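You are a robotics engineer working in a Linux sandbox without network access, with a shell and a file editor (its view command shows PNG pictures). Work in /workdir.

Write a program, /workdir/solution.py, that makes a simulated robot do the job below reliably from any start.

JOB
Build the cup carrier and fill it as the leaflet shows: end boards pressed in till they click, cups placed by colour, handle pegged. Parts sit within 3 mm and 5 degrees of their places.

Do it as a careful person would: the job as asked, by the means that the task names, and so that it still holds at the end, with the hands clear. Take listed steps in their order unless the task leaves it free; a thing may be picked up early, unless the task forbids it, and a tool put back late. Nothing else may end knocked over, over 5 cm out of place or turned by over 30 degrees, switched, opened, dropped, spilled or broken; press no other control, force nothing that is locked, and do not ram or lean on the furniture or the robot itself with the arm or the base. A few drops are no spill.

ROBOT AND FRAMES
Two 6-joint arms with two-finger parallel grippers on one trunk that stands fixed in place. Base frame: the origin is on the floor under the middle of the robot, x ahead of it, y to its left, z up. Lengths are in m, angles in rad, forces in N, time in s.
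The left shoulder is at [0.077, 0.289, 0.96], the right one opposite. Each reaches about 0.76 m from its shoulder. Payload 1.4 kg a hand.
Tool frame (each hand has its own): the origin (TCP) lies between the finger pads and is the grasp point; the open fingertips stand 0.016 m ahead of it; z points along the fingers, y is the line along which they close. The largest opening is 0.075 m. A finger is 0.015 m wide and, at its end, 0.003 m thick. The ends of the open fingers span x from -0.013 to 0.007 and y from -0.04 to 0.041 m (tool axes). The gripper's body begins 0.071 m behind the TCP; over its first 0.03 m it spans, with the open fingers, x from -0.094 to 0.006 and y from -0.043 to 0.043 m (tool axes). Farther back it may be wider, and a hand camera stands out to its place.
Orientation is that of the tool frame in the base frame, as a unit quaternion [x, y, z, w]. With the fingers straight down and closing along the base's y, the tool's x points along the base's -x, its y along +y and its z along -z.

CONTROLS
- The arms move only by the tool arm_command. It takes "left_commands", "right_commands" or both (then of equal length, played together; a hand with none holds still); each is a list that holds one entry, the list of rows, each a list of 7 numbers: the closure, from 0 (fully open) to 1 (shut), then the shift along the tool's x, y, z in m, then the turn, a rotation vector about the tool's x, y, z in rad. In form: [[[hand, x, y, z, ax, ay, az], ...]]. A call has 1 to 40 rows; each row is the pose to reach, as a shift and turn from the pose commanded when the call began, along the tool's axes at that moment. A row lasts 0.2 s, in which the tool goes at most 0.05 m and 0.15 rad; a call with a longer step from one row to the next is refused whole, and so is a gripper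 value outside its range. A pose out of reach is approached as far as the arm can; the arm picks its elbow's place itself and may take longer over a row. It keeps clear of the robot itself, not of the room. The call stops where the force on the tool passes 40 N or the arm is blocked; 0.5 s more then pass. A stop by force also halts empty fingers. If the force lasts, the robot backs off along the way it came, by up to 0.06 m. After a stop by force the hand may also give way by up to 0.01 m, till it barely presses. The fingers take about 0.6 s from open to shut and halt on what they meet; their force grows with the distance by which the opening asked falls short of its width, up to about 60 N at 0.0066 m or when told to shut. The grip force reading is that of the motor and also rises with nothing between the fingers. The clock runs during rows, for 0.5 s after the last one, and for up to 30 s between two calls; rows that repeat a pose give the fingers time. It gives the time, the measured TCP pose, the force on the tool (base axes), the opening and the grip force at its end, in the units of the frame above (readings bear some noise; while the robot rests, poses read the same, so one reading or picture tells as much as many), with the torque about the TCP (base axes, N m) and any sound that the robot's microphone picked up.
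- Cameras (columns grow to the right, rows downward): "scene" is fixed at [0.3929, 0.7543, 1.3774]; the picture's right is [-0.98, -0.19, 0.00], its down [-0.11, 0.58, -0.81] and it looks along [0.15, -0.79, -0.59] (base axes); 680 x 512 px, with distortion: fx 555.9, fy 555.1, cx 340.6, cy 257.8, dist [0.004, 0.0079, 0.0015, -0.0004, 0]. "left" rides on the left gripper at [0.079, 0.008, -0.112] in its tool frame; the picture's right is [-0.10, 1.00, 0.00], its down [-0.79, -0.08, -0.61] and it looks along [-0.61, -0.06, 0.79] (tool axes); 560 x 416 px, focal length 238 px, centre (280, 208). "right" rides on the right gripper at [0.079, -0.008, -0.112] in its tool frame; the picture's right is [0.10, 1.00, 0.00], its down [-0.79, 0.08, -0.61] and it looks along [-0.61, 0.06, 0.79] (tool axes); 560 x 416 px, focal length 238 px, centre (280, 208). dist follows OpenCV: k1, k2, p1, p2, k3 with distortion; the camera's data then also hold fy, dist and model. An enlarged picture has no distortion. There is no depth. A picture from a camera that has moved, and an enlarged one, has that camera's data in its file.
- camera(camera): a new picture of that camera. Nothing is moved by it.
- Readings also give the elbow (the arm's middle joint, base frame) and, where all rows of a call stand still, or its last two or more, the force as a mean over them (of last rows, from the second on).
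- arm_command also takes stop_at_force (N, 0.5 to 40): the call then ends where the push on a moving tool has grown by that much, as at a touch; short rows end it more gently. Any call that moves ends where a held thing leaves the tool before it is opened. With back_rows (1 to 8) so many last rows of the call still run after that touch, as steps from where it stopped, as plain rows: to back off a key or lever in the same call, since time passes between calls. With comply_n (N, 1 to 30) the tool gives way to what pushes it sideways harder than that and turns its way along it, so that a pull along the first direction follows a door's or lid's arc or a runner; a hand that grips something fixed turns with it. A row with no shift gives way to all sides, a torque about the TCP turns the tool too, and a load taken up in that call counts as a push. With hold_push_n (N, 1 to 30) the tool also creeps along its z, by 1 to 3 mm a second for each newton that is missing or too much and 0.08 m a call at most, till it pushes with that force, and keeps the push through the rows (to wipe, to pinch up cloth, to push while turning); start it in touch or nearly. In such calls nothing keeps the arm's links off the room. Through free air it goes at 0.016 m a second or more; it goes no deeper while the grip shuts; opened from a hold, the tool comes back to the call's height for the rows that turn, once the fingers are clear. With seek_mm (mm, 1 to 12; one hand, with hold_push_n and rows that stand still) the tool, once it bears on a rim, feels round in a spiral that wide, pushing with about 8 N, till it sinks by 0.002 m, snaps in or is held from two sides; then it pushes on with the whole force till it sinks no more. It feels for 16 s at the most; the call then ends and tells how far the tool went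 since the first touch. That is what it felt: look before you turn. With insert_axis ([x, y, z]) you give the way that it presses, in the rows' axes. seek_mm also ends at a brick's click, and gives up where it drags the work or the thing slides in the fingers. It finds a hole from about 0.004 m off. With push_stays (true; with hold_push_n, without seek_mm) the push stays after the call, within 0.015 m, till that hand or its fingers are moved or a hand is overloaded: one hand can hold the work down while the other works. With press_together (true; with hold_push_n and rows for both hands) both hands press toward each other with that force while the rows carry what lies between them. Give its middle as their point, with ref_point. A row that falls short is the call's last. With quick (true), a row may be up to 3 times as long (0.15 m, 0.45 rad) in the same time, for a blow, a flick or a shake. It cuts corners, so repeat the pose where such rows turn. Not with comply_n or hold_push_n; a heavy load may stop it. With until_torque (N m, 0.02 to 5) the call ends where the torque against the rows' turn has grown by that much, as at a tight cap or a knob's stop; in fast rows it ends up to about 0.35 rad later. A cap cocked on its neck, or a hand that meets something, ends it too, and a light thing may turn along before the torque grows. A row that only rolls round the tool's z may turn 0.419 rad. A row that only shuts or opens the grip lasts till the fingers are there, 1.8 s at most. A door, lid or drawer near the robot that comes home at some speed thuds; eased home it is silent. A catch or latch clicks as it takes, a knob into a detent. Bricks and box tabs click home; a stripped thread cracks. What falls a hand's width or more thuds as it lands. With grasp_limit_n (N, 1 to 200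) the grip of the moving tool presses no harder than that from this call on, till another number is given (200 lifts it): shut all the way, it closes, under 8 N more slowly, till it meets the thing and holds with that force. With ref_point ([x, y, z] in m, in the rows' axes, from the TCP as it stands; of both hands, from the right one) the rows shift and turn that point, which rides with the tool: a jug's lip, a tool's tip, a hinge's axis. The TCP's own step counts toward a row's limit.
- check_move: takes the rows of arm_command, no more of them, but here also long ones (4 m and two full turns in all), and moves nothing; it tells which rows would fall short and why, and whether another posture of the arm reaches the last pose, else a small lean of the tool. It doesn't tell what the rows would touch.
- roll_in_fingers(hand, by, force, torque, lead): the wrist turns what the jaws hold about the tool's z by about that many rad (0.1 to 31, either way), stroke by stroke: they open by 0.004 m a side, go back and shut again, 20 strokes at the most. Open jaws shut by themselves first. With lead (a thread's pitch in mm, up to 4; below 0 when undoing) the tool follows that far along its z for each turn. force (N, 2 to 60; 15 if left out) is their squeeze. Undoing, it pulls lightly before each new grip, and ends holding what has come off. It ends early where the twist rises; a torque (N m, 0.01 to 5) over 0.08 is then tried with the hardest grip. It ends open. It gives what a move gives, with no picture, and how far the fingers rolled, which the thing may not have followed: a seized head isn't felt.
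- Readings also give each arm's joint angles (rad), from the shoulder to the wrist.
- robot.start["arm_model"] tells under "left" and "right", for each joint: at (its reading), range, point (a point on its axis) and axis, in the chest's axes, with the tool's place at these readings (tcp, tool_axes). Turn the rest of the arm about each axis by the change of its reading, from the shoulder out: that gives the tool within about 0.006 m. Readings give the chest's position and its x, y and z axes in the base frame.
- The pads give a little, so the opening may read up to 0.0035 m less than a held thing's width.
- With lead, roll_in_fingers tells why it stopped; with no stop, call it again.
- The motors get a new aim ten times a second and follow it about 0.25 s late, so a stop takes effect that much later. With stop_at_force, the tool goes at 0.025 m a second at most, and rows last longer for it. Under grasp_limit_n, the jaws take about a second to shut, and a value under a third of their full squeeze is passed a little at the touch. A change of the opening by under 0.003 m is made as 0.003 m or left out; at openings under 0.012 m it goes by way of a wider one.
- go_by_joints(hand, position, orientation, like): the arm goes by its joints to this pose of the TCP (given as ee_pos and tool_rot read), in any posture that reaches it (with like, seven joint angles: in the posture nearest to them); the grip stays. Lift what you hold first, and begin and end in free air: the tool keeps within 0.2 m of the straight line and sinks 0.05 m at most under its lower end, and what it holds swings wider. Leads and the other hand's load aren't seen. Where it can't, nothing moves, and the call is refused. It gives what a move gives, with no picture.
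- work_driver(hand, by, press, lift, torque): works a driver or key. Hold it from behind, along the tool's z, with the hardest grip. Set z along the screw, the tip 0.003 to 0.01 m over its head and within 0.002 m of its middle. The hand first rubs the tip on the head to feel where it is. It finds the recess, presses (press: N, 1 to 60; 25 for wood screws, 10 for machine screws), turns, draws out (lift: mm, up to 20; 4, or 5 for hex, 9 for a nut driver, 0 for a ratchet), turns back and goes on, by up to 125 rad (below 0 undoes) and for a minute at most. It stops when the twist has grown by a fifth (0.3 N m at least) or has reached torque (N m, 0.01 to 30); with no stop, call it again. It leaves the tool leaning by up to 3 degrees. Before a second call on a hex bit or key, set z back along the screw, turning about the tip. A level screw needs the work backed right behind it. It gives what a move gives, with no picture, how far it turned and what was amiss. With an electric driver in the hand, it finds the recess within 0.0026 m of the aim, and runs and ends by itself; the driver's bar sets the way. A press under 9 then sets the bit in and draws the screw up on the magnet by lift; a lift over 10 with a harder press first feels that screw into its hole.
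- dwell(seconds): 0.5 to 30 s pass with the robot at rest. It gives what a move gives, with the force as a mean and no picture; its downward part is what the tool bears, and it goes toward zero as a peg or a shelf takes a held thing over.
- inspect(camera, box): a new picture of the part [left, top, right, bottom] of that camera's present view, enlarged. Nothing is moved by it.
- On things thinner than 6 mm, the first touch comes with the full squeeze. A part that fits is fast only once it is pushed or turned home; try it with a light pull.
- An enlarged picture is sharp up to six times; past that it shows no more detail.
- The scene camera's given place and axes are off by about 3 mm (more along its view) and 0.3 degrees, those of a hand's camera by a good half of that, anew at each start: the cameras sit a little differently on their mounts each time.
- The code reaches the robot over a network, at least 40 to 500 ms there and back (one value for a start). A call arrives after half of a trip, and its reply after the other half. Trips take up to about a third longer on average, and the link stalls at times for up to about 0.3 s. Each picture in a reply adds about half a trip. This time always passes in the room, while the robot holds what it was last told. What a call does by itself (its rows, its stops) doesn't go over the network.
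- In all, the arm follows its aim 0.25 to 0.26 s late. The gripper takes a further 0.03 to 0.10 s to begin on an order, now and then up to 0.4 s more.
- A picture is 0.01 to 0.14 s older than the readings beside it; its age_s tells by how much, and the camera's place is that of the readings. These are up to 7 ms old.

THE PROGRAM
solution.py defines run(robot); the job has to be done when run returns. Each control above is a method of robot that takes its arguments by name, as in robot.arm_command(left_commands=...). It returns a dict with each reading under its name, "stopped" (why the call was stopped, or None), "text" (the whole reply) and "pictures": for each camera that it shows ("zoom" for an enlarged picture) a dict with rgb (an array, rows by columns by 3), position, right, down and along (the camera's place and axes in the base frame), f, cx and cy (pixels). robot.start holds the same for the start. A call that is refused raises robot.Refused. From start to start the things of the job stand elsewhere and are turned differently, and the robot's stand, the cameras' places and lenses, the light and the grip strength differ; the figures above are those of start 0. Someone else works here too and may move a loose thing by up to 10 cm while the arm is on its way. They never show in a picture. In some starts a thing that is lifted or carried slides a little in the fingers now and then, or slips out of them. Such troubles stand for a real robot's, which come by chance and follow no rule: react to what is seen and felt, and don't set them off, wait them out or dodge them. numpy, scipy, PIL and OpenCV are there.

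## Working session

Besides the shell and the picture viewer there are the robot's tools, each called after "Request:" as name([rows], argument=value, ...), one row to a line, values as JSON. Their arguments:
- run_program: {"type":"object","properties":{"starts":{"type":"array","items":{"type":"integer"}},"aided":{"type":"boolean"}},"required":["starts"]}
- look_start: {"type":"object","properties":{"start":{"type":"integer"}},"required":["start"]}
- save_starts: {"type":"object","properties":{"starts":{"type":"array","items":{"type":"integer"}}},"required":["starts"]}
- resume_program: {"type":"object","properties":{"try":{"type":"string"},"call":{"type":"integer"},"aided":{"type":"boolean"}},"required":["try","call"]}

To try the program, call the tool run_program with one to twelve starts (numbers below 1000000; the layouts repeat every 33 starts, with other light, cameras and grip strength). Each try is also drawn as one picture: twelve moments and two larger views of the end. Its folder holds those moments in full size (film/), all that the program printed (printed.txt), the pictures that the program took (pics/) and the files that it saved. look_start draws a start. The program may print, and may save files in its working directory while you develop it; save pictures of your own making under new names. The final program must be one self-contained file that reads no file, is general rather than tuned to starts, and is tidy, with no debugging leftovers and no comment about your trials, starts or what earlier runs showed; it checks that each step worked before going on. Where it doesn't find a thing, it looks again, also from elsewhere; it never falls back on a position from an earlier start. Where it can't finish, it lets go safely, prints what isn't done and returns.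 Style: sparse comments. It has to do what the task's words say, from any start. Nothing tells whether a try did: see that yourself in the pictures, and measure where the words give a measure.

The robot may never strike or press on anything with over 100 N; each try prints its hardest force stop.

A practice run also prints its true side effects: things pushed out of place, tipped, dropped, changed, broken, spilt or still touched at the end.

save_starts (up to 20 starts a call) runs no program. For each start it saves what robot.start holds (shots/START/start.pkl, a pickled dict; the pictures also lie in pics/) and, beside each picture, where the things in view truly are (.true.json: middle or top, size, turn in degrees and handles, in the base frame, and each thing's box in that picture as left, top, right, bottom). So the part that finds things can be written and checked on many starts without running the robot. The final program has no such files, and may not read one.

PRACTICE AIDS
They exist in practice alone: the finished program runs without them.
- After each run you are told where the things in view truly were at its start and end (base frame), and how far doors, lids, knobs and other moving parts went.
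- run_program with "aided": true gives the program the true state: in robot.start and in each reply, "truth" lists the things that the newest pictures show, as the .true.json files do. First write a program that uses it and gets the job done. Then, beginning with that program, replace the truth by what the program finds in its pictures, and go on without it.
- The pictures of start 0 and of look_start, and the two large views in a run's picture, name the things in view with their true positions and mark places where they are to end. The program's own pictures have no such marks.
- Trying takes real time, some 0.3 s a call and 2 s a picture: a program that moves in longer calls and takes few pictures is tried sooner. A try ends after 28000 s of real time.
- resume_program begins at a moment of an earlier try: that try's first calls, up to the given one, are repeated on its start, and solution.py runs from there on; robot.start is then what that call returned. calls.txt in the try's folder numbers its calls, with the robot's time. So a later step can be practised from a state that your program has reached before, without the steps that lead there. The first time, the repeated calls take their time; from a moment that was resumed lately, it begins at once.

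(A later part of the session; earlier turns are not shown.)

```bash
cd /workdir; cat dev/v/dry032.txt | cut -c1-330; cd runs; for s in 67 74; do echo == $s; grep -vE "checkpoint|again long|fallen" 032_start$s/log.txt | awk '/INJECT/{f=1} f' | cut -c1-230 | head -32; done
```

```text
 0 [0.55,0.00,2] RAKEr Ll4 [0.44,-0.02,107] Ll4 Ll5 Xl5 ~Xl5 Xl4 El3 El4 cr3 cr4 cr6 cr2 cr4 ~cr2 cl6 ~Br5 Bl5 pr7 ~pr5 pr7 (162s)
 1 [0.45,-0.01,9] RAKEr Ll3 [0.46,0.00,144] Ll3 Ll3 [0.46,0.00,24] Xl5 ~Xl5 Xl4 El5 El5 cr3 cr4 cr5 cr6 cr2 cr4 [0.52,-0.10,144] ~Br6 Bl5 pr8 ~pr5 pl6 (387s)
 2 [0.47,0.02,179] Ll3 [0.40,0.04,119] Ll3 Ll3 Xl5 ~Xl5 Xl4 El3 El1 [0.40,0.02,29] cr3 cr4 cr5 cl6 cr2 cr4 [0.54,0.10,44] Br4 pr5 ~pr2 pl7 (197s)
 3 [0.52,-0.05,10] Ll4 [0.44,-0.08,85] RAKEr Ll4 Ll5 Xl5 ~Xl5 Xr3 [0.42,-0.04,85] El4 El6 cr3 cr4 cr7 cr2 cr3 ~cr1 cr5 ~Br4 Br7 pr6 pr9 (179s)
 4 [0.52,-0.02,80] RAKEr Ll4 [0.40,0.00,95] Ll4 Ll4 Xl5 ~Xl4 Xl3 El5 El2 cr3 cr4 cr5 cr2 cr3 cr8 Br9 pr3 pr7 (151s)
 5 [0.54,0.09,87] Ll3 [0.40,0.06,87] Ll3 Ll3 Xl5 ~Xl5 Xl3 El3 El1 cr3 cr4 cr5 cr2 cr8 cr3 Br6 pr4 ~pr7 pr7 (121s)
 6 [0.47,0.05,148] Ll3 [0.38,0.04,88] Ll3 Ll3 Xl5 ~Xl4 Xl3 El3 El1 cr3 cr4 RAKEr cr6 cr7 cr2 cl3 Br8 pr6 pr8 (136s)
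 7 [0.47,-0.02,97] Ll3 [0.38,0.02,97] Ll3 Ll3 Xl5 ~Xl4 Xl3 El3 El2 cr3 cr4 cr6 cr2 cr8 cl4 ~Br2 Br7 pr3 pr7 (107s)
 8 [0.47,0.02,17] Ll3 [0.38,0.02,107] Ll3 Ll3 Xl5 ~Xl4 Xl4 El3 El2 cr3 cr4 RAKEr cr6 cl7 cr2 cr4 Br6 pr3 pr6 (98s)
 9 [0.42,0.02,169] Ll3 [0.38,0.04,94] Ll3 Ll3 Xl5 ~Xl5 Xl3 El3 El1 cr3 cl3 cr5 cr2 cr8 cr4 Br8 pr7 pr9 (109s)
10 [0.47,-0.02,101] Ll3 Ll4 [0.36,0.00,101] Ll3 Xl5 ~Xl5 Xl4 El3 El1 cr3 cr4 cr6 cr7 cr2 cr4 ~Br3 Br5 pr7 pr8 (104s)
11 [0.52,-0.06,0] RAKEr RAKEr Ll4 [0.38,0.00,105] Ll3 Ll3 Xl5 ~Xl5 Xl3 El4 El2 cr3 cr4 cr6 cr2 cr8 RAKEr cl4 ~Br1 Br5 pr8 ~pr5 pr6 (111s)
12 [0.42,-0.00,97] Ll3 Ll3 Ll4 Xl5 ~Xl4 Xl3 El3 El4 cr3 cr4 cr6 cr3 cr8 cr4 ~Br5 Br6 pr4 pr8 (100s)
13 [0.46,0.05,145] RAKEl Ll3 [0.40,0.02,100] Ll3 Ll3 Xl5 ~Xl5 Xl4 El3 El2 cr3 cr4 cr6 cr2 cr8 cr5 Bl8 pr7 (96s)
14 [0.36,0.03,135] Ll3 Ll3 Ll3 Xl5 ~Xl4 Xl4 El3 El2 [0.40,0.04,30] cr3 cr4 cl6 cr5 cr2 cr4 [0.46,0.10,45] ~Br3 Bl6 pr5 ~pr2 pr6 (120s)
15 [0.60,-0.06,174] RAKEr Ll5 [0.40,0.00,84] Ll3 Ll3 Xl5 ~Xl5 Xl3 El3 El2 cr3 cr4 cl6 cr6 cr2 cr3 Br7 pr8 pr9 (99s)
16 [0.47,-0.02,38] RAKEr RAKEr Ll4 [0.40,0.00,98] Ll3 Ll3 Xl5 ~Xl5 Xl4 El4 El3 cr3 cr4 RAKEr cr2 cr8 cr3 ~cr3 cr5 Br8 pr4 ~pr3 pr7 (103s)
17 [0.46,-0.01,162] RAKEr Ll3 [0.38,0.00,102] Ll3 Ll3 Xl5 ~Xl5 Xl4 El3 El3 cr3 cr4 cr6 cr2 cr7 cr5 Br8 pr6 pr10 (100s)
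18 [0.42,0.07,109] RAKEl Ll3 Ll3 Ll3 Xl5 ~Xl4 Xr3 El3 El2 [0.38,0.00,124] cr3 cr3 cr6 cr7 cr2 cr4 [0.44,-0.04,124] Bl5 pr7 ~pr4 pr7 (111s)
19 [0.49,0.01,5] RAKEl Ll3 [0.40,0.04,95] Ll3 Ll4 Xl5 ~Xl5 Xl4 El3 El2 [0.50,0.00,20] cr3 cr4 cr6 cr7 cr3 cr5 [0.50,-0.08,140] ~Bl2 Br6 pr8 pr8 (82s)
20 [0.39,0.02,140] Ll3 Ll3 Ll3 [0.38,0.00,80] Xl5 ~Xl4 Xl4 El4 El2 cr3 cr4 cr6 cr6 cr2 cr3 Br7 pr7 ~pr2 pl6 (105s)
21 [0.55,0.01,165] Ll5 [0.52,0.00,135] Ll4 Ll4 [0.54,0.04,105] [0.44,0.02,90] RAKEl Xl5 ~Xl5 Xl4 El3 El2 cr3 cr4 cr2 cr3 cr9 ~cr3 cr5 RAKEr ~Bl5 Br8 ~pr7 pr6 ~pr7 pr7 (127s)
22 [0.44,0.03,106] RAKEl Ll3 Ll3 Ll3 Xl5 ~Xl4 Xl4 El3 El4 [0.42,0.02,61] [0.46,-0.02,1] cr3 cr4 cr5 cl7 cr3 cr6 [0.48,-0.10,136] ~Bl1 Br6 pr7 pr11 (97s)
23 [0.48,0.04,178] Ll3 [0.38,0.02,88] RAKEl Ll3 Ll3 Xl5 ~Xl4 Xl4 El3 El1 [0.40,0.02,103] cr3 cr5 cl5 cr2 cr8 cr4 Bl7 pr6 pr11 (104s)
24 [0.55,0.04,105] RAKEr Ll4 [0.38,0.02,90] Ll3 Ll3 Xl5 ~Xl4 Xl4 El3 El1 cr3 cr4 cr6 cr7 RAKEr cr2 cl4 Br8 pr6 pr8 (118s)
25 [0.48,0.01,3] RAKEr Ll3 [0.38,0.04,93] Ll3 Ll3 Xl5 ~Xl6 Xl3 El3 El1 cr3 cl3 cr5 cr2 cr8 cr3 Br8 pr7 ~pr4 pr6 (106s)
== 67
51 94s INJECT long slat -1
51 94s UPSET the long slat was let go
55 98s travel left [0, 1, 0]
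57 103s travel left [0, 1, 0]
59 112s combed 0.79 [507.  146.  765.7 116.2 -18.6  -6.8]
59 112s travel left [0, 1, 0]
62 123s travel left [0, 1, 0]
65 125s combed 0.77 [ 507.8  145.4  764.8  -23.  -145.9   91.6]
65 125s SALVAGE long slat 5.2831164940513995 ('right', array([  -3.4,   10.5,   25. ,  -18.6,  117.6, -117.6]), 0.006235779812989118, 3.568830779765685)
65 125s travel left [0, 1, 0]
67 140s travel right [1, 2, 2]
71 151s look [1.2] [0.81] 17 [-0.9 -1.8  3.1  0.8 -0.3 -0.4] [1.19, 1.23] 0.84 [0.84]
73 153s look [1.7] [0.82] 13 [ 0.1  1.   0.3 -0.  -0.2 -0.1] [1.22, 1.22] 0.81 [0.81]
78 159s at [-2.   1.7 -0.5 -0.4 -0.   0.2]
79 161s shut 0.0488 [-1.8  1.2 -0.2 -0.3 -0.   0.2]
80 163s handover 5.6 [ 56.    0.   42.9   0.  170.    0. ] [ 0.984   0.3277  2.4777 -0.7916  1.4674 -1.7125] [ 0.4387  0.4561  1.5674  0.8312  1.046  -0.1334]
80 163s travel right [1, 2, 2]
85 182s travel left [0, 1, 0]
88 186s look [1.9, 1.5] [0.7, 0.84] 18 [ 1.4  0.3 -0.5 -0.7  0.5 -0.1] [ 1.4  4.3  1.1 -0.9  0.2 -0.1] [0.98, 1.14, 1.13] 0.74 [0.62, 0.82]
91 190s look [1.7, 1.5] [0.69, 0.83] 3 [ 0.4  0.5  0.   0.3 -0.1  0. ] [-0.2  0.5  0.2 -0.3 -0.1 -0.2] [1.13, 1.13, 1.13] 0.73 [0.67, 0.8]
92 193s at [-1.3  0.1 -1.3  0.3 -0.3  0.4]
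93 195s shut 0.0052 [-1.6 -0.2 -1.1  0.2 -0.4 -0.2]
96 199s UPSET the right hand has no clear way back
96 199s PLAN long slat left True 3.9 [ 56.    0.   42.9   0.  170.    0. ] None 0.018011311806822184 [0.4562 1.105  0.9194 1.0018 1.6428 0.6558]
96 199s UPSET the right hand has no clear way back
96 199s UPSET the right hand has no clear way back
96 199s UPSET the right hand has no clear way back
96 199s UPSET the right hand has no clear way back
96 199s UPSET the right hand has no clear way back
96 199s UPSET the right hand has no clear way back
98 216s    reply left heard: thud
99 218s travel left [0, 1, 0]
== 74
42 67s INJECT long slat 1
42 67s UPSET the long slat was let go
46 72s travel left [0, 1, 0]
48 77s travel left [0, 1, 0]
51 86s combed 0.85 [439.4 162.  762.7 114.3  -8.4   1. ]
51 86s travel left [0, 1, 0]
54 96s travel left [0, 1, 0]
57 100s combed 0.81 [439.5 162.  763.9  10.9 151.1 -96.3]
57 100s SALVAGE long slat 5.047297607281187 ('right', array([  -3.4,   10.5,   25. ,  -18.6,  117.6, -117.6]), 0.006502051105130092, 3.333011892995472)
58 111s travel right [0, 1, 0]
60 119s look [1.2] [0.75] 14 [-0.1  0.4  2.3  0.6 -0.4 -0.3] [1.15, 1.15] 0.81 [0.81]
62 120s look [1.7] [0.76] 6 [ 0.1  0.8  0.2 -0.   0.1  0.1] [1.14, 1.15] 0.77 [0.77]
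66 126s at [ 1.  -4.   1.3  0.4  0.2  0.2]
67 128s shut 0.049 [ 0.2 -2.7  0.   0.5  0.4 -0.1]
68 130s handover 6.5 [ 56.    0.   42.9   0.  170.    0. ] [ 1.0618  0.3887  2.408  -0.7731  2.0952 -1.7539] [ 0.5303  0.5997  1.3148  0.8164  0.854  -0.6235]
68 130s travel left [0, 1, 0]
69 136s travel right [2, 2, 0]
73 151s travel left [0, 1, 0]
76 156s look [1.9, 1.5] [0.79, 0.75] 7 [ 1.5 -0.9 -1.4 -0.2  0.1 -0.1] [ 0.1  1.7  1.7 -0.3  0.2 -0.3] [1.14, 1.13] 0.75 [0.75, 0.75]
79 160s look [1.7, 1.5] [0.76, 0.75] 11 [0.6 1.  2.5 0.2 0.  0. ] [-1.1 -0.1 -0.   0.2  0.  -0.3] [1.09, 1.12] 0.74 [0.75, 0.73]
81 163s at [-1.  -0.6 -1.  -0.1 -0.3  0.2]
82 165s shut 0.0051 [-0.4 -0.5 -0.2 -0.  -0.3  0.2]
85 169s UPSET the right hand has no clear way back
85 169s PLAN long slat left True 4.0 [ 56.    0.   42.9   0.  170.    0. ] None 0.018011311806822323 [0.4153 1.0683 0.9812 0.9508 1.6833 0.656 ]
85 169s UPSET the right hand has no clear way back
85 169s UPSET the right hand has no clear way back
85 169s UPSET the right hand has no clear way back
85 169s UPSET the right hand has no clear way back
85 169s UPSET the right hand has no clear way back
85 169s UPSET the right hand has no clear way back
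85 169s travel left [0, 2, 5]
91 201s travel left [0, 1, 0]
```

```bash
cd /workdir/dev; wc -l src/*; tail -12 v/dry032.txt | cut -c1-250
```

```text
   108 src/a_geom.py
   155 src/b_shapes.py
   290 src/c_vision.py
    57 src/d_kin.py
   231 src/e_find.py
   198 src/f_hand.py
    76 src/g_survey.py
    72 src/h_stock.py
    71 src/i_space.py
   200 src/j_grasps.py
   257 src/k_cell.py
   450 src/l_handling.py
   547 src/m_job.py
  2712 total
14 [0.36,0.03,135] Ll3 Ll3 Ll3 Xl5 ~Xl4 Xl4 El3 El2 [0.40,0.04,30] cr3 cr4 cl6 cr5 cr2 cr4 [0.46,0.10,45] ~Br3 Bl6 pr5 ~pr2 pr6 (120s)
15 [0.60,-0.06,174] RAKEr Ll5 [0.40,0.00,84] Ll3 Ll3 Xl5 ~Xl5 Xl3 El3 El2 cr3 cr4 cl6 cr6 cr2 cr3 Br7 pr8 pr9 (99s)
16 [0.47,-0.02,38] RAKEr RAKEr Ll4 [0.40,0.00,98] Ll3 Ll3 Xl5 ~Xl5 Xl4 El4 El3 cr3 cr4 RAKEr cr2 cr8 cr3 ~cr3 cr5 Br8 pr4 ~pr3 pr7 (103s)
17 [0.46,-0.01,162] RAKEr Ll3 [0.38,0.00,102] Ll3 Ll3 Xl5 ~Xl5 Xl4 El3 El3 cr3 cr4 cr6 cr2 cr7 cr5 Br8 pr6 pr10 (100s)
18 [0.42,0.07,109] RAKEl Ll3 Ll3 Ll3 Xl5 ~Xl4 Xr3 El3 El2 [0.38,0.00,124] cr3 cr3 cr6 cr7 cr2 cr4 [0.44,-0.04,124] Bl5 pr7 ~pr4 pr7 (111s)
19 [0.49,0.01,5] RAKEl Ll3 [0.40,0.04,95] Ll3 Ll4 Xl5 ~Xl5 Xl4 El3 El2 [0.50,0.00,20] cr3 cr4 cr6 cr7 cr3 cr5 [0.50,-0.08,140] ~Bl2 Br6 pr8 pr8 (82s)
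20 [0.39,0.02,140] Ll3 Ll3 Ll3 [0.38,0.00,80] Xl5 ~Xl4 Xl4 El4 El2 cr3 cr4 cr6 cr6 cr2 cr3 Br7 pr7 ~pr2 pl6 (105s)
21 [0.55,0.01,165] Ll5 [0.52,0.00,135] Ll4 Ll4 [0.54,0.04,105] [0.44,0.02,90] RAKEl Xl5 ~Xl5 Xl4 El3 El2 cr3 cr4 cr2 cr3 cr9 ~cr3 cr5 RAKEr ~Bl5 Br8 ~pr7 pr6 ~pr7 pr7 (127s)
22 [0.44,0.03,106] RAKEl Ll3 Ll3 Ll3 Xl5 ~Xl4 Xl4 El3 El4 [0.42,0.02,61] [0.46,-0.02,1] cr3 cr4 cr5 cl7 cr3 cr6 [0.48,-0.10,136] ~Bl1 Br6 pr7 pr11 (97s)
23 [0.48,0.04,178] Ll3 [0.38,0.02,88] RAKEl Ll3 Ll3 Xl5 ~Xl4 Xl4 El3 El1 [0.40,0.02,103] cr3 cr5 cl5 cr2 cr8 cr4 Bl7 pr6 pr11 (104s)
24 [0.55,0.04,105] RAKEr Ll4 [0.38,0.02,90] Ll3 Ll3 Xl5 ~Xl4 Xl4 El3 El1 cr3 cr4 cr6 cr7 RAKEr cr2 cl4 Br8 pr6 pr8 (118s)
25 [0.48,0.01,3] RAKEr Ll3 [0.38,0.04,93] Ll3 Ll3 Xl5 ~Xl6 Xl3 El3 El1 cr3 cl3 cr5 cr2 cr8 cr3 Br8 pr7 ~pr4 pr6 (106s)
```

```bash
cd /workdir/dev; cat src/k_cell.py
```

```text
# ---------------------------------------------------------------- the two hands among the things

DROOP = 0.035
IN_PLANE = np.array([1, 0, 1, 0, 1, 0])
SLIPPING = np.array([6 * MM, 1 * MM, 6 * MM, 0.7 * DEG, 6 * DEG, 0.7 * DEG])


def has_slid(T, least):
    """Whether a pose differs from none by more than so many mm or degrees."""
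    return max(norm(twist(T)[:3]) / MM, norm(twist(T)[3:]) / DEG) > least


def slips(hand):
    """Ways in which a part may have slid in the fingers: out of them, round, or downward."""
    down = -hand.tool.T[2, :3] * [1, 0, 1]
    return ([shift(z=(10 + z) * MM) @ turn(y=angle * DEG) @ shift(z=-10 * MM)
             for angle in (0, -7, 7, -18, 18, -35, 35) for z in (0, 13)]
            + [pose(down * far * MM) @ turn(y=angle * DEG) for far in (13, 24, 35, 46) for angle in (0, -8, 8)])


def pinched(part):
    """Whether some of a held part is between the finger pads."""
    x, _, z = apply(part.parent.T @ part.T, part.shape.dots).T
    return ((z < 17 * MM) & (x > -0.025) & (x < 8 * MM)).any()


class Cell:
    """Moves the hands about and keeps what is known of the things up to date."""

    def __init__(self, robot):
        self.hands = [Hand(robot, 'left', 1), Hand(robot, 'right', -1)]
        self.things, self.stock, self.bounds = [], [], ANYWHERE
        self.clicked, self.fallen, self.missed = set(), set(), Counter()

    def other(self, hand):
        return self.hands[hand is self.hands[0]]

    def family(self, node):
        """The things that share a foot with this one, and so move with it."""
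        return [n for n in self.things if n.chain()[-1] is node.chain()[-1]]

    def space(self, hand, without=(), shy=True):
        things = [n for n in self.things if n not in (*without, hand.load)]
        return Space(hand, things, self.other(hand) if shy else None)

    def spaces(self, *without):
        return [self.space(hand, without, shy=False) for hand in self.hands]

    def way_to(self, hand, goal):
        """A way with room for the load to slide down in the fingers, or else with less."""
        hulls, space = [hull_at(hand.width)], self.space(hand)
        for droop in (0, DROOP) if hand.load else ():
            hulls.append(np.vstack([hulls[-1], apply(inv(hand.tool.T), hand.load.dots() - droop * EZ)]))
        hull = hulls[len(hulls) // 2]
        legs = route(space, hand.q, goal, hulls[2], [0.012]) if hand.load else None
        legs = legs or route(space, hand.q, goal, hull)
        if legs is None and (apart := space.apart(hand.q, hull)) < 0.01:
            space.shyness += apart - 0.01
            legs = route(space, hand.q, goal, hull)
        return legs

    def follow(self, hand, legs):
        for leg, pace in zip(legs, (0.6, 1, 0.45)):
            if leg:
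                start = hand.q
                hand.drive(leg, pace)
                if hand.adrift and leg is legs[1]:
                    hand.jump(hand.aim)
                if norm(hand.tool.T[:3, 3] - hand.pose_at(leg[-1])[:3, 3]) > 0.035 and not hand.adrift:
                    hand.drive(leg[-2::-1] + [start], 0.5)
                    raise Upset(f'the {hand.name} hand was held up on its way')

    def try_travel(self, hand, goal):
        legs = self.way_to(hand, goal)
        if legs is not None:
            spy('travel', hand.name, [len(leg) for leg in legs])  #DBG
            self.follow(hand, legs)
        return legs is not None

    def travel(self, hand, goal):
        hand.slack = between(np.eye(4), hand.slack, 0.6)
        hand.refresh()
        if not self.try_travel(hand, goal):
            self.park(self.other(hand))
            if not self.try_travel(hand, goal):
                raise Upset(f'the {hand.name} hand has no clear way')

    def parked(self, hand):
        return norm(hand.tool.T[:3, 3] - stance(hand, PARKED)[:3, 3]) < 0.04

    def park(self, hand):
        if not self.parked(hand) and not self.try_travel(hand, backward(hand.side, stance(hand, PARKED))[0]):
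            raise Upset(f'the {hand.name} hand has no clear way back')

    def make_room(self, hand, joints):
        space = self.space(hand)
        space.things = space.other
        if min(space.gap(q, hull_at(OPEN), 0) for q in joints) < 0.018:
            self.park(self.other(hand))

    def look(self, sights, subject, guesses=()):
        """Takes a picture for each (hand, points to show) and fits the hands and the things near them to these."""
        views = [hand.view(focus, self.other(hand).body) for hand, focus in sights]
        spy_look(self, views, sights, subject, guesses)  #DBG
        return self.match(views, sights, subject, guesses)

    def match(self, views, sights, subject, guesses):
        centre = np.vstack([focus for _, focus in sights]).mean(0)
        nodes = [n for n in self.things if n.shape is not LEAFLET and norm(n.middle() - centre) < n.shape.radius + 0.12]
        free = {m: m.play for n in nodes + [hand.tool for hand, _ in sights] for m in n.chain() if m.play is not None}
        before = {n: n.T for n in free}
        priors = {n: T for n, T in before.items() if n.seat is None}
        held = next((hand for hand in self.hands if hand.load is subject), None)

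        def attempt(start, stages):
            settle(start)
            fit = Fit(views, nodes, self.things, free, stages, priors)
            shares = [fit.support(nodes, view)[0] for view in views]
            merit = np.mean(shares) + 0.5 * fit.support([subject])[0] - 2e-4 * fit.cost
            return merit, min(shares), fit, {n: n.T for n in free}

        tries = [attempt(before, FINE), attempt(before, COARSE)]
        if max(tries, key=first)[1] < 0.7 or max(tries, key=first)[2].support([subject])[0] < 0.55:
            tries.append(attempt(before, WIDE))
        _, _, fit, poses = max(tries, key=first)
        settle(poses)
        share = fit.support([subject])[0]
        if held and share < max(0.55, subject.share - 0.05):
            guesses = slips(held)
        for _ in range(2):
            if not self.reconsider(views, subject, guesses, bool(held), share):
                break
            _, _, fit, _ = attempt({n: n.T for n in free}, COARSE if held else FINE)
            share = fit.support([subject])[0]
        spy('look', [round(v.zoom, 1) for v in views], [round(fit.support(nodes, v)[0], 2) for v in views], round(fit.cost), *[tw(inv(before[h.tool]) @ h.tool.T) for h, _ in sights], [round(t[0], 2) for t in tries], round(share, 2), [round(fit.support([subject], v)[0], 2) for v in views])  #DBG
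        spy_fit(self, views, fit, subject)  #DBG
        subject.share = fit.support([subject])[0]
        for node in nodes:
            family = self.family(node)
            if node is family[0] and node.shape not in (RACK, STAND) and node.chain()[-1].name == 'foot':
                astray = fit.support(family)[1] > 15 and evidence(views, family, self.things, fit) < 0.25
            else:
                astray = node is subject and fit.support([node])[1] > 15 and subject.share < 0.3
            if astray:
                settle(before)
                raise Upset(f'the {node.name} is not where it was', None if held and node is subject else node)
        for hand in self.hands:
            hand.trust()
        return fit

    def reconsider(self, views, part, guesses, held, share):
        """Tries other ways in which a part may sit in its seat or in the fingers; tells whether one is better."""
        seat, tries = part.parent, [(share + 0.04 + 0.04 * (held and len(views) < 2), part.parent.T)]
        for guess in guesses:
            seat.T = seat.seat @ guess
            play, prior = (SLIPPING, {seat: seat.T}) if held else (seat.play, None)
            share, count = Fit(views, [part], self.things, {seat: play}, COARSE, prior).support([part])
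            slid = inv(seat.seat) @ seat.T
            if count > 15 and (not held or has_slid(slid, 5) and pinched(part)):
                tries.append((share - norm(slid[:3, 3]), seat.T))
        seat.T = max(tries, key=first)[1]
        better = seat.T is not tries[0][1]
        if better and held:
            seat.seat = untwist(twist(seat.T) * IN_PLANE)
        if better: spy('reconsidered', tw(tries[0][1]), tw(seat.T), round(tries[0][0], 2), round(max(tries, key=first)[0], 2))  #DBG
        return better

    def watch(self, hand, points, worker_joints):
        """Takes a hand to where its camera sees the points from another side than the working hand's does."""
        worker, centre = self.other(hand), points.mean(0)
        ghosts = [n for q in worker_joints for n in worker.ghost(q)]
        own = unit(centre - worker.eye.world()[:3, 3])
        eye, hull = hand.eye.T, hull_at(hand.width)
        ahead = [shift(*-(eye[:3, 3] + distance * unit(np.array([-0.24, side, 1]))))
                 for distance in (0.25, 0.3, 0.37) for side in (-0.4, 0, 0.4)]
        tools = np.array([hanging(*centre, heading, lean, sway) for heading in range(-120, 121, 15)
                          for lean in (10, 25, 40, 52, 63) for sway in (-20, 0, 20)])
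        tools = np.vstack([(tools[:, None] @ np.array(ahead)).reshape(-1, 4, 4), [hand.tool.T]])
        joints, margin = hand.joints_for(tools)
        sight = centre - (tools @ eye)[:, :3, 3]
        cost = (2 * abs(unit(sight) @ own) ** 2 + 4 * norm(sight, axis=1) + 2 * abs(unit(sight)[:, 2] + 0.5)
                + 0.1 * abs(joints - hand.q).sum(1))
        cost[-1] -= 0.3
        space, choices = self.space(hand, shy=False), []
        space.other = tree_of(*(n.dots() for n in ghosts))
        for k in [k for k in np.argsort(cost) if margin[k] > 0.1][:500]:
            if len(choices) > 5 and cost[k] > min(choices)[0]:
                break
            if space.gap(joints[k], hull) > 0.02:
                hand.tool.T = tools[k]
                choices.append((cost[k] + 4 - 4 * hand.lens.sees(points, self.things + ghosts[:7], 6 * MM).mean(), k))
        hand.refresh()
        for _, k in sorted(choices)[:8]:
            spy('watch', round(_, 1), k, sight[k])  #DBG
            if k == len(tools) - 1 or self.try_travel(hand, joints[k]):
                return True
        self.park(hand)
        return False

    def outlooks(self, spot):
        """The free hands: one where it is, then each at the stances that face the spot best."""
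        hands = [hand for hand in self.hands if not hand.load]
        yield min(hands, key=lambda h: norm(h.tool.T[:3, 3] - spot))
        stances = [(hand, stance(hand, numbers)) for hand in hands for numbers in SURVEY]
        for hand, T in sorted(stances, key=lambda s: norm(apply(inv(s[1] @ s[0].eye.T), spot) * [1, 1, 0.5])):
            goal = backward(hand.side, T)[0]
            self.make_room(hand, [goal])
            if self.try_travel(hand, goal):
                hand.slack = np.eye(4)
                hand.refresh()
                yield hand

    def seek(self, views, node, family, known, bounds):
        """Looks for a thing as it should stand on the table."""
        foot, parts = node.chain()[-1], [n for n in family if n.shape is not RACK]
        foot.play = LOOSE
        if len(family) > 1 or node.shape is BASE:
            return search(views, foot, parts, known, bounds, 0.04 if len(parts) > 2 else 0.014, 2 * math.pi)
        return hunt(views, node, known, bounds) if node.shape in RESTS else 0.0

    def check_carrier(self, views, lost):
        """A part that was lost may have dragged the carrier along."""
        base = next(n for n in self.things if n.shape is BASE)
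        carrier, foot = self.family(base), base.parent
        known, was = [n for n in self.things if n not in (*carrier, lost)], foot.T
        worth = weigh(views, foot, carrier, known, LOOSE)
        if worth < SEEN and self.seek(views, base, carrier, known, self.bounds) < max(SEEN, worth + 0.15):
            foot.T = was

    def find_again(self, node):
        """Looks for a thing, with all that rests on it; a part that seems to have fallen has to be found so twice."""
        foot = node.chain()[-1]
        family = [n for n in self.stock if n.chain()[-1] is foot]
        known, was = [n for n in self.things if n not in family], {node: node.T, foot: foot.T}
        spot, views, count, guess = node.middle(), [], 0, None
        near = np.clip(spot[:2] + [[-0.18], [0.18]], *self.bounds) if node in self.things else self.bounds
        may_fall = family == [node] and node.shape in KINDS and node in self.things
        for count, hand in enumerate(self.outlooks(spot), 1):
            foci = [None] + ([] if guess is None or not hand.lens.sees(guess, []).any() else [guess])
            views += [hand.view(focus, self.other(hand).body).freeze() for focus in foci]
            worth = self.seek(views, node, family, known, near if count < 6 else self.bounds)
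            spy('again', node.name, count, round(worth, 2), node.middle())  #DBG
            found = worth > max(SEEN, 0.65 - 0.04 * count + 0.12 * may_fall)
            if not found and may_fall and count > 2 and count % 2:
                settle(was)
                self.check_carrier(views, node)
                worth = comb(views, node, known, self.bounds) - max(worth - 0.6, 0)
                spy('combed', round(worth, 2), tw(node.world()))  #DBG
                found = worth > 0.55 and guess is not None and norm(node.middle() - guess.mean(0)) < 0.008
                guess = corners(node)
                self.fallen |= {node} if found else set()
            spy_views(views, family, known)  #DBG
            if found:
                self.things += [n for n in family if n not in self.things]
                return
            settle(was)
        raise Failed(f'the {node.name} was not found')
```

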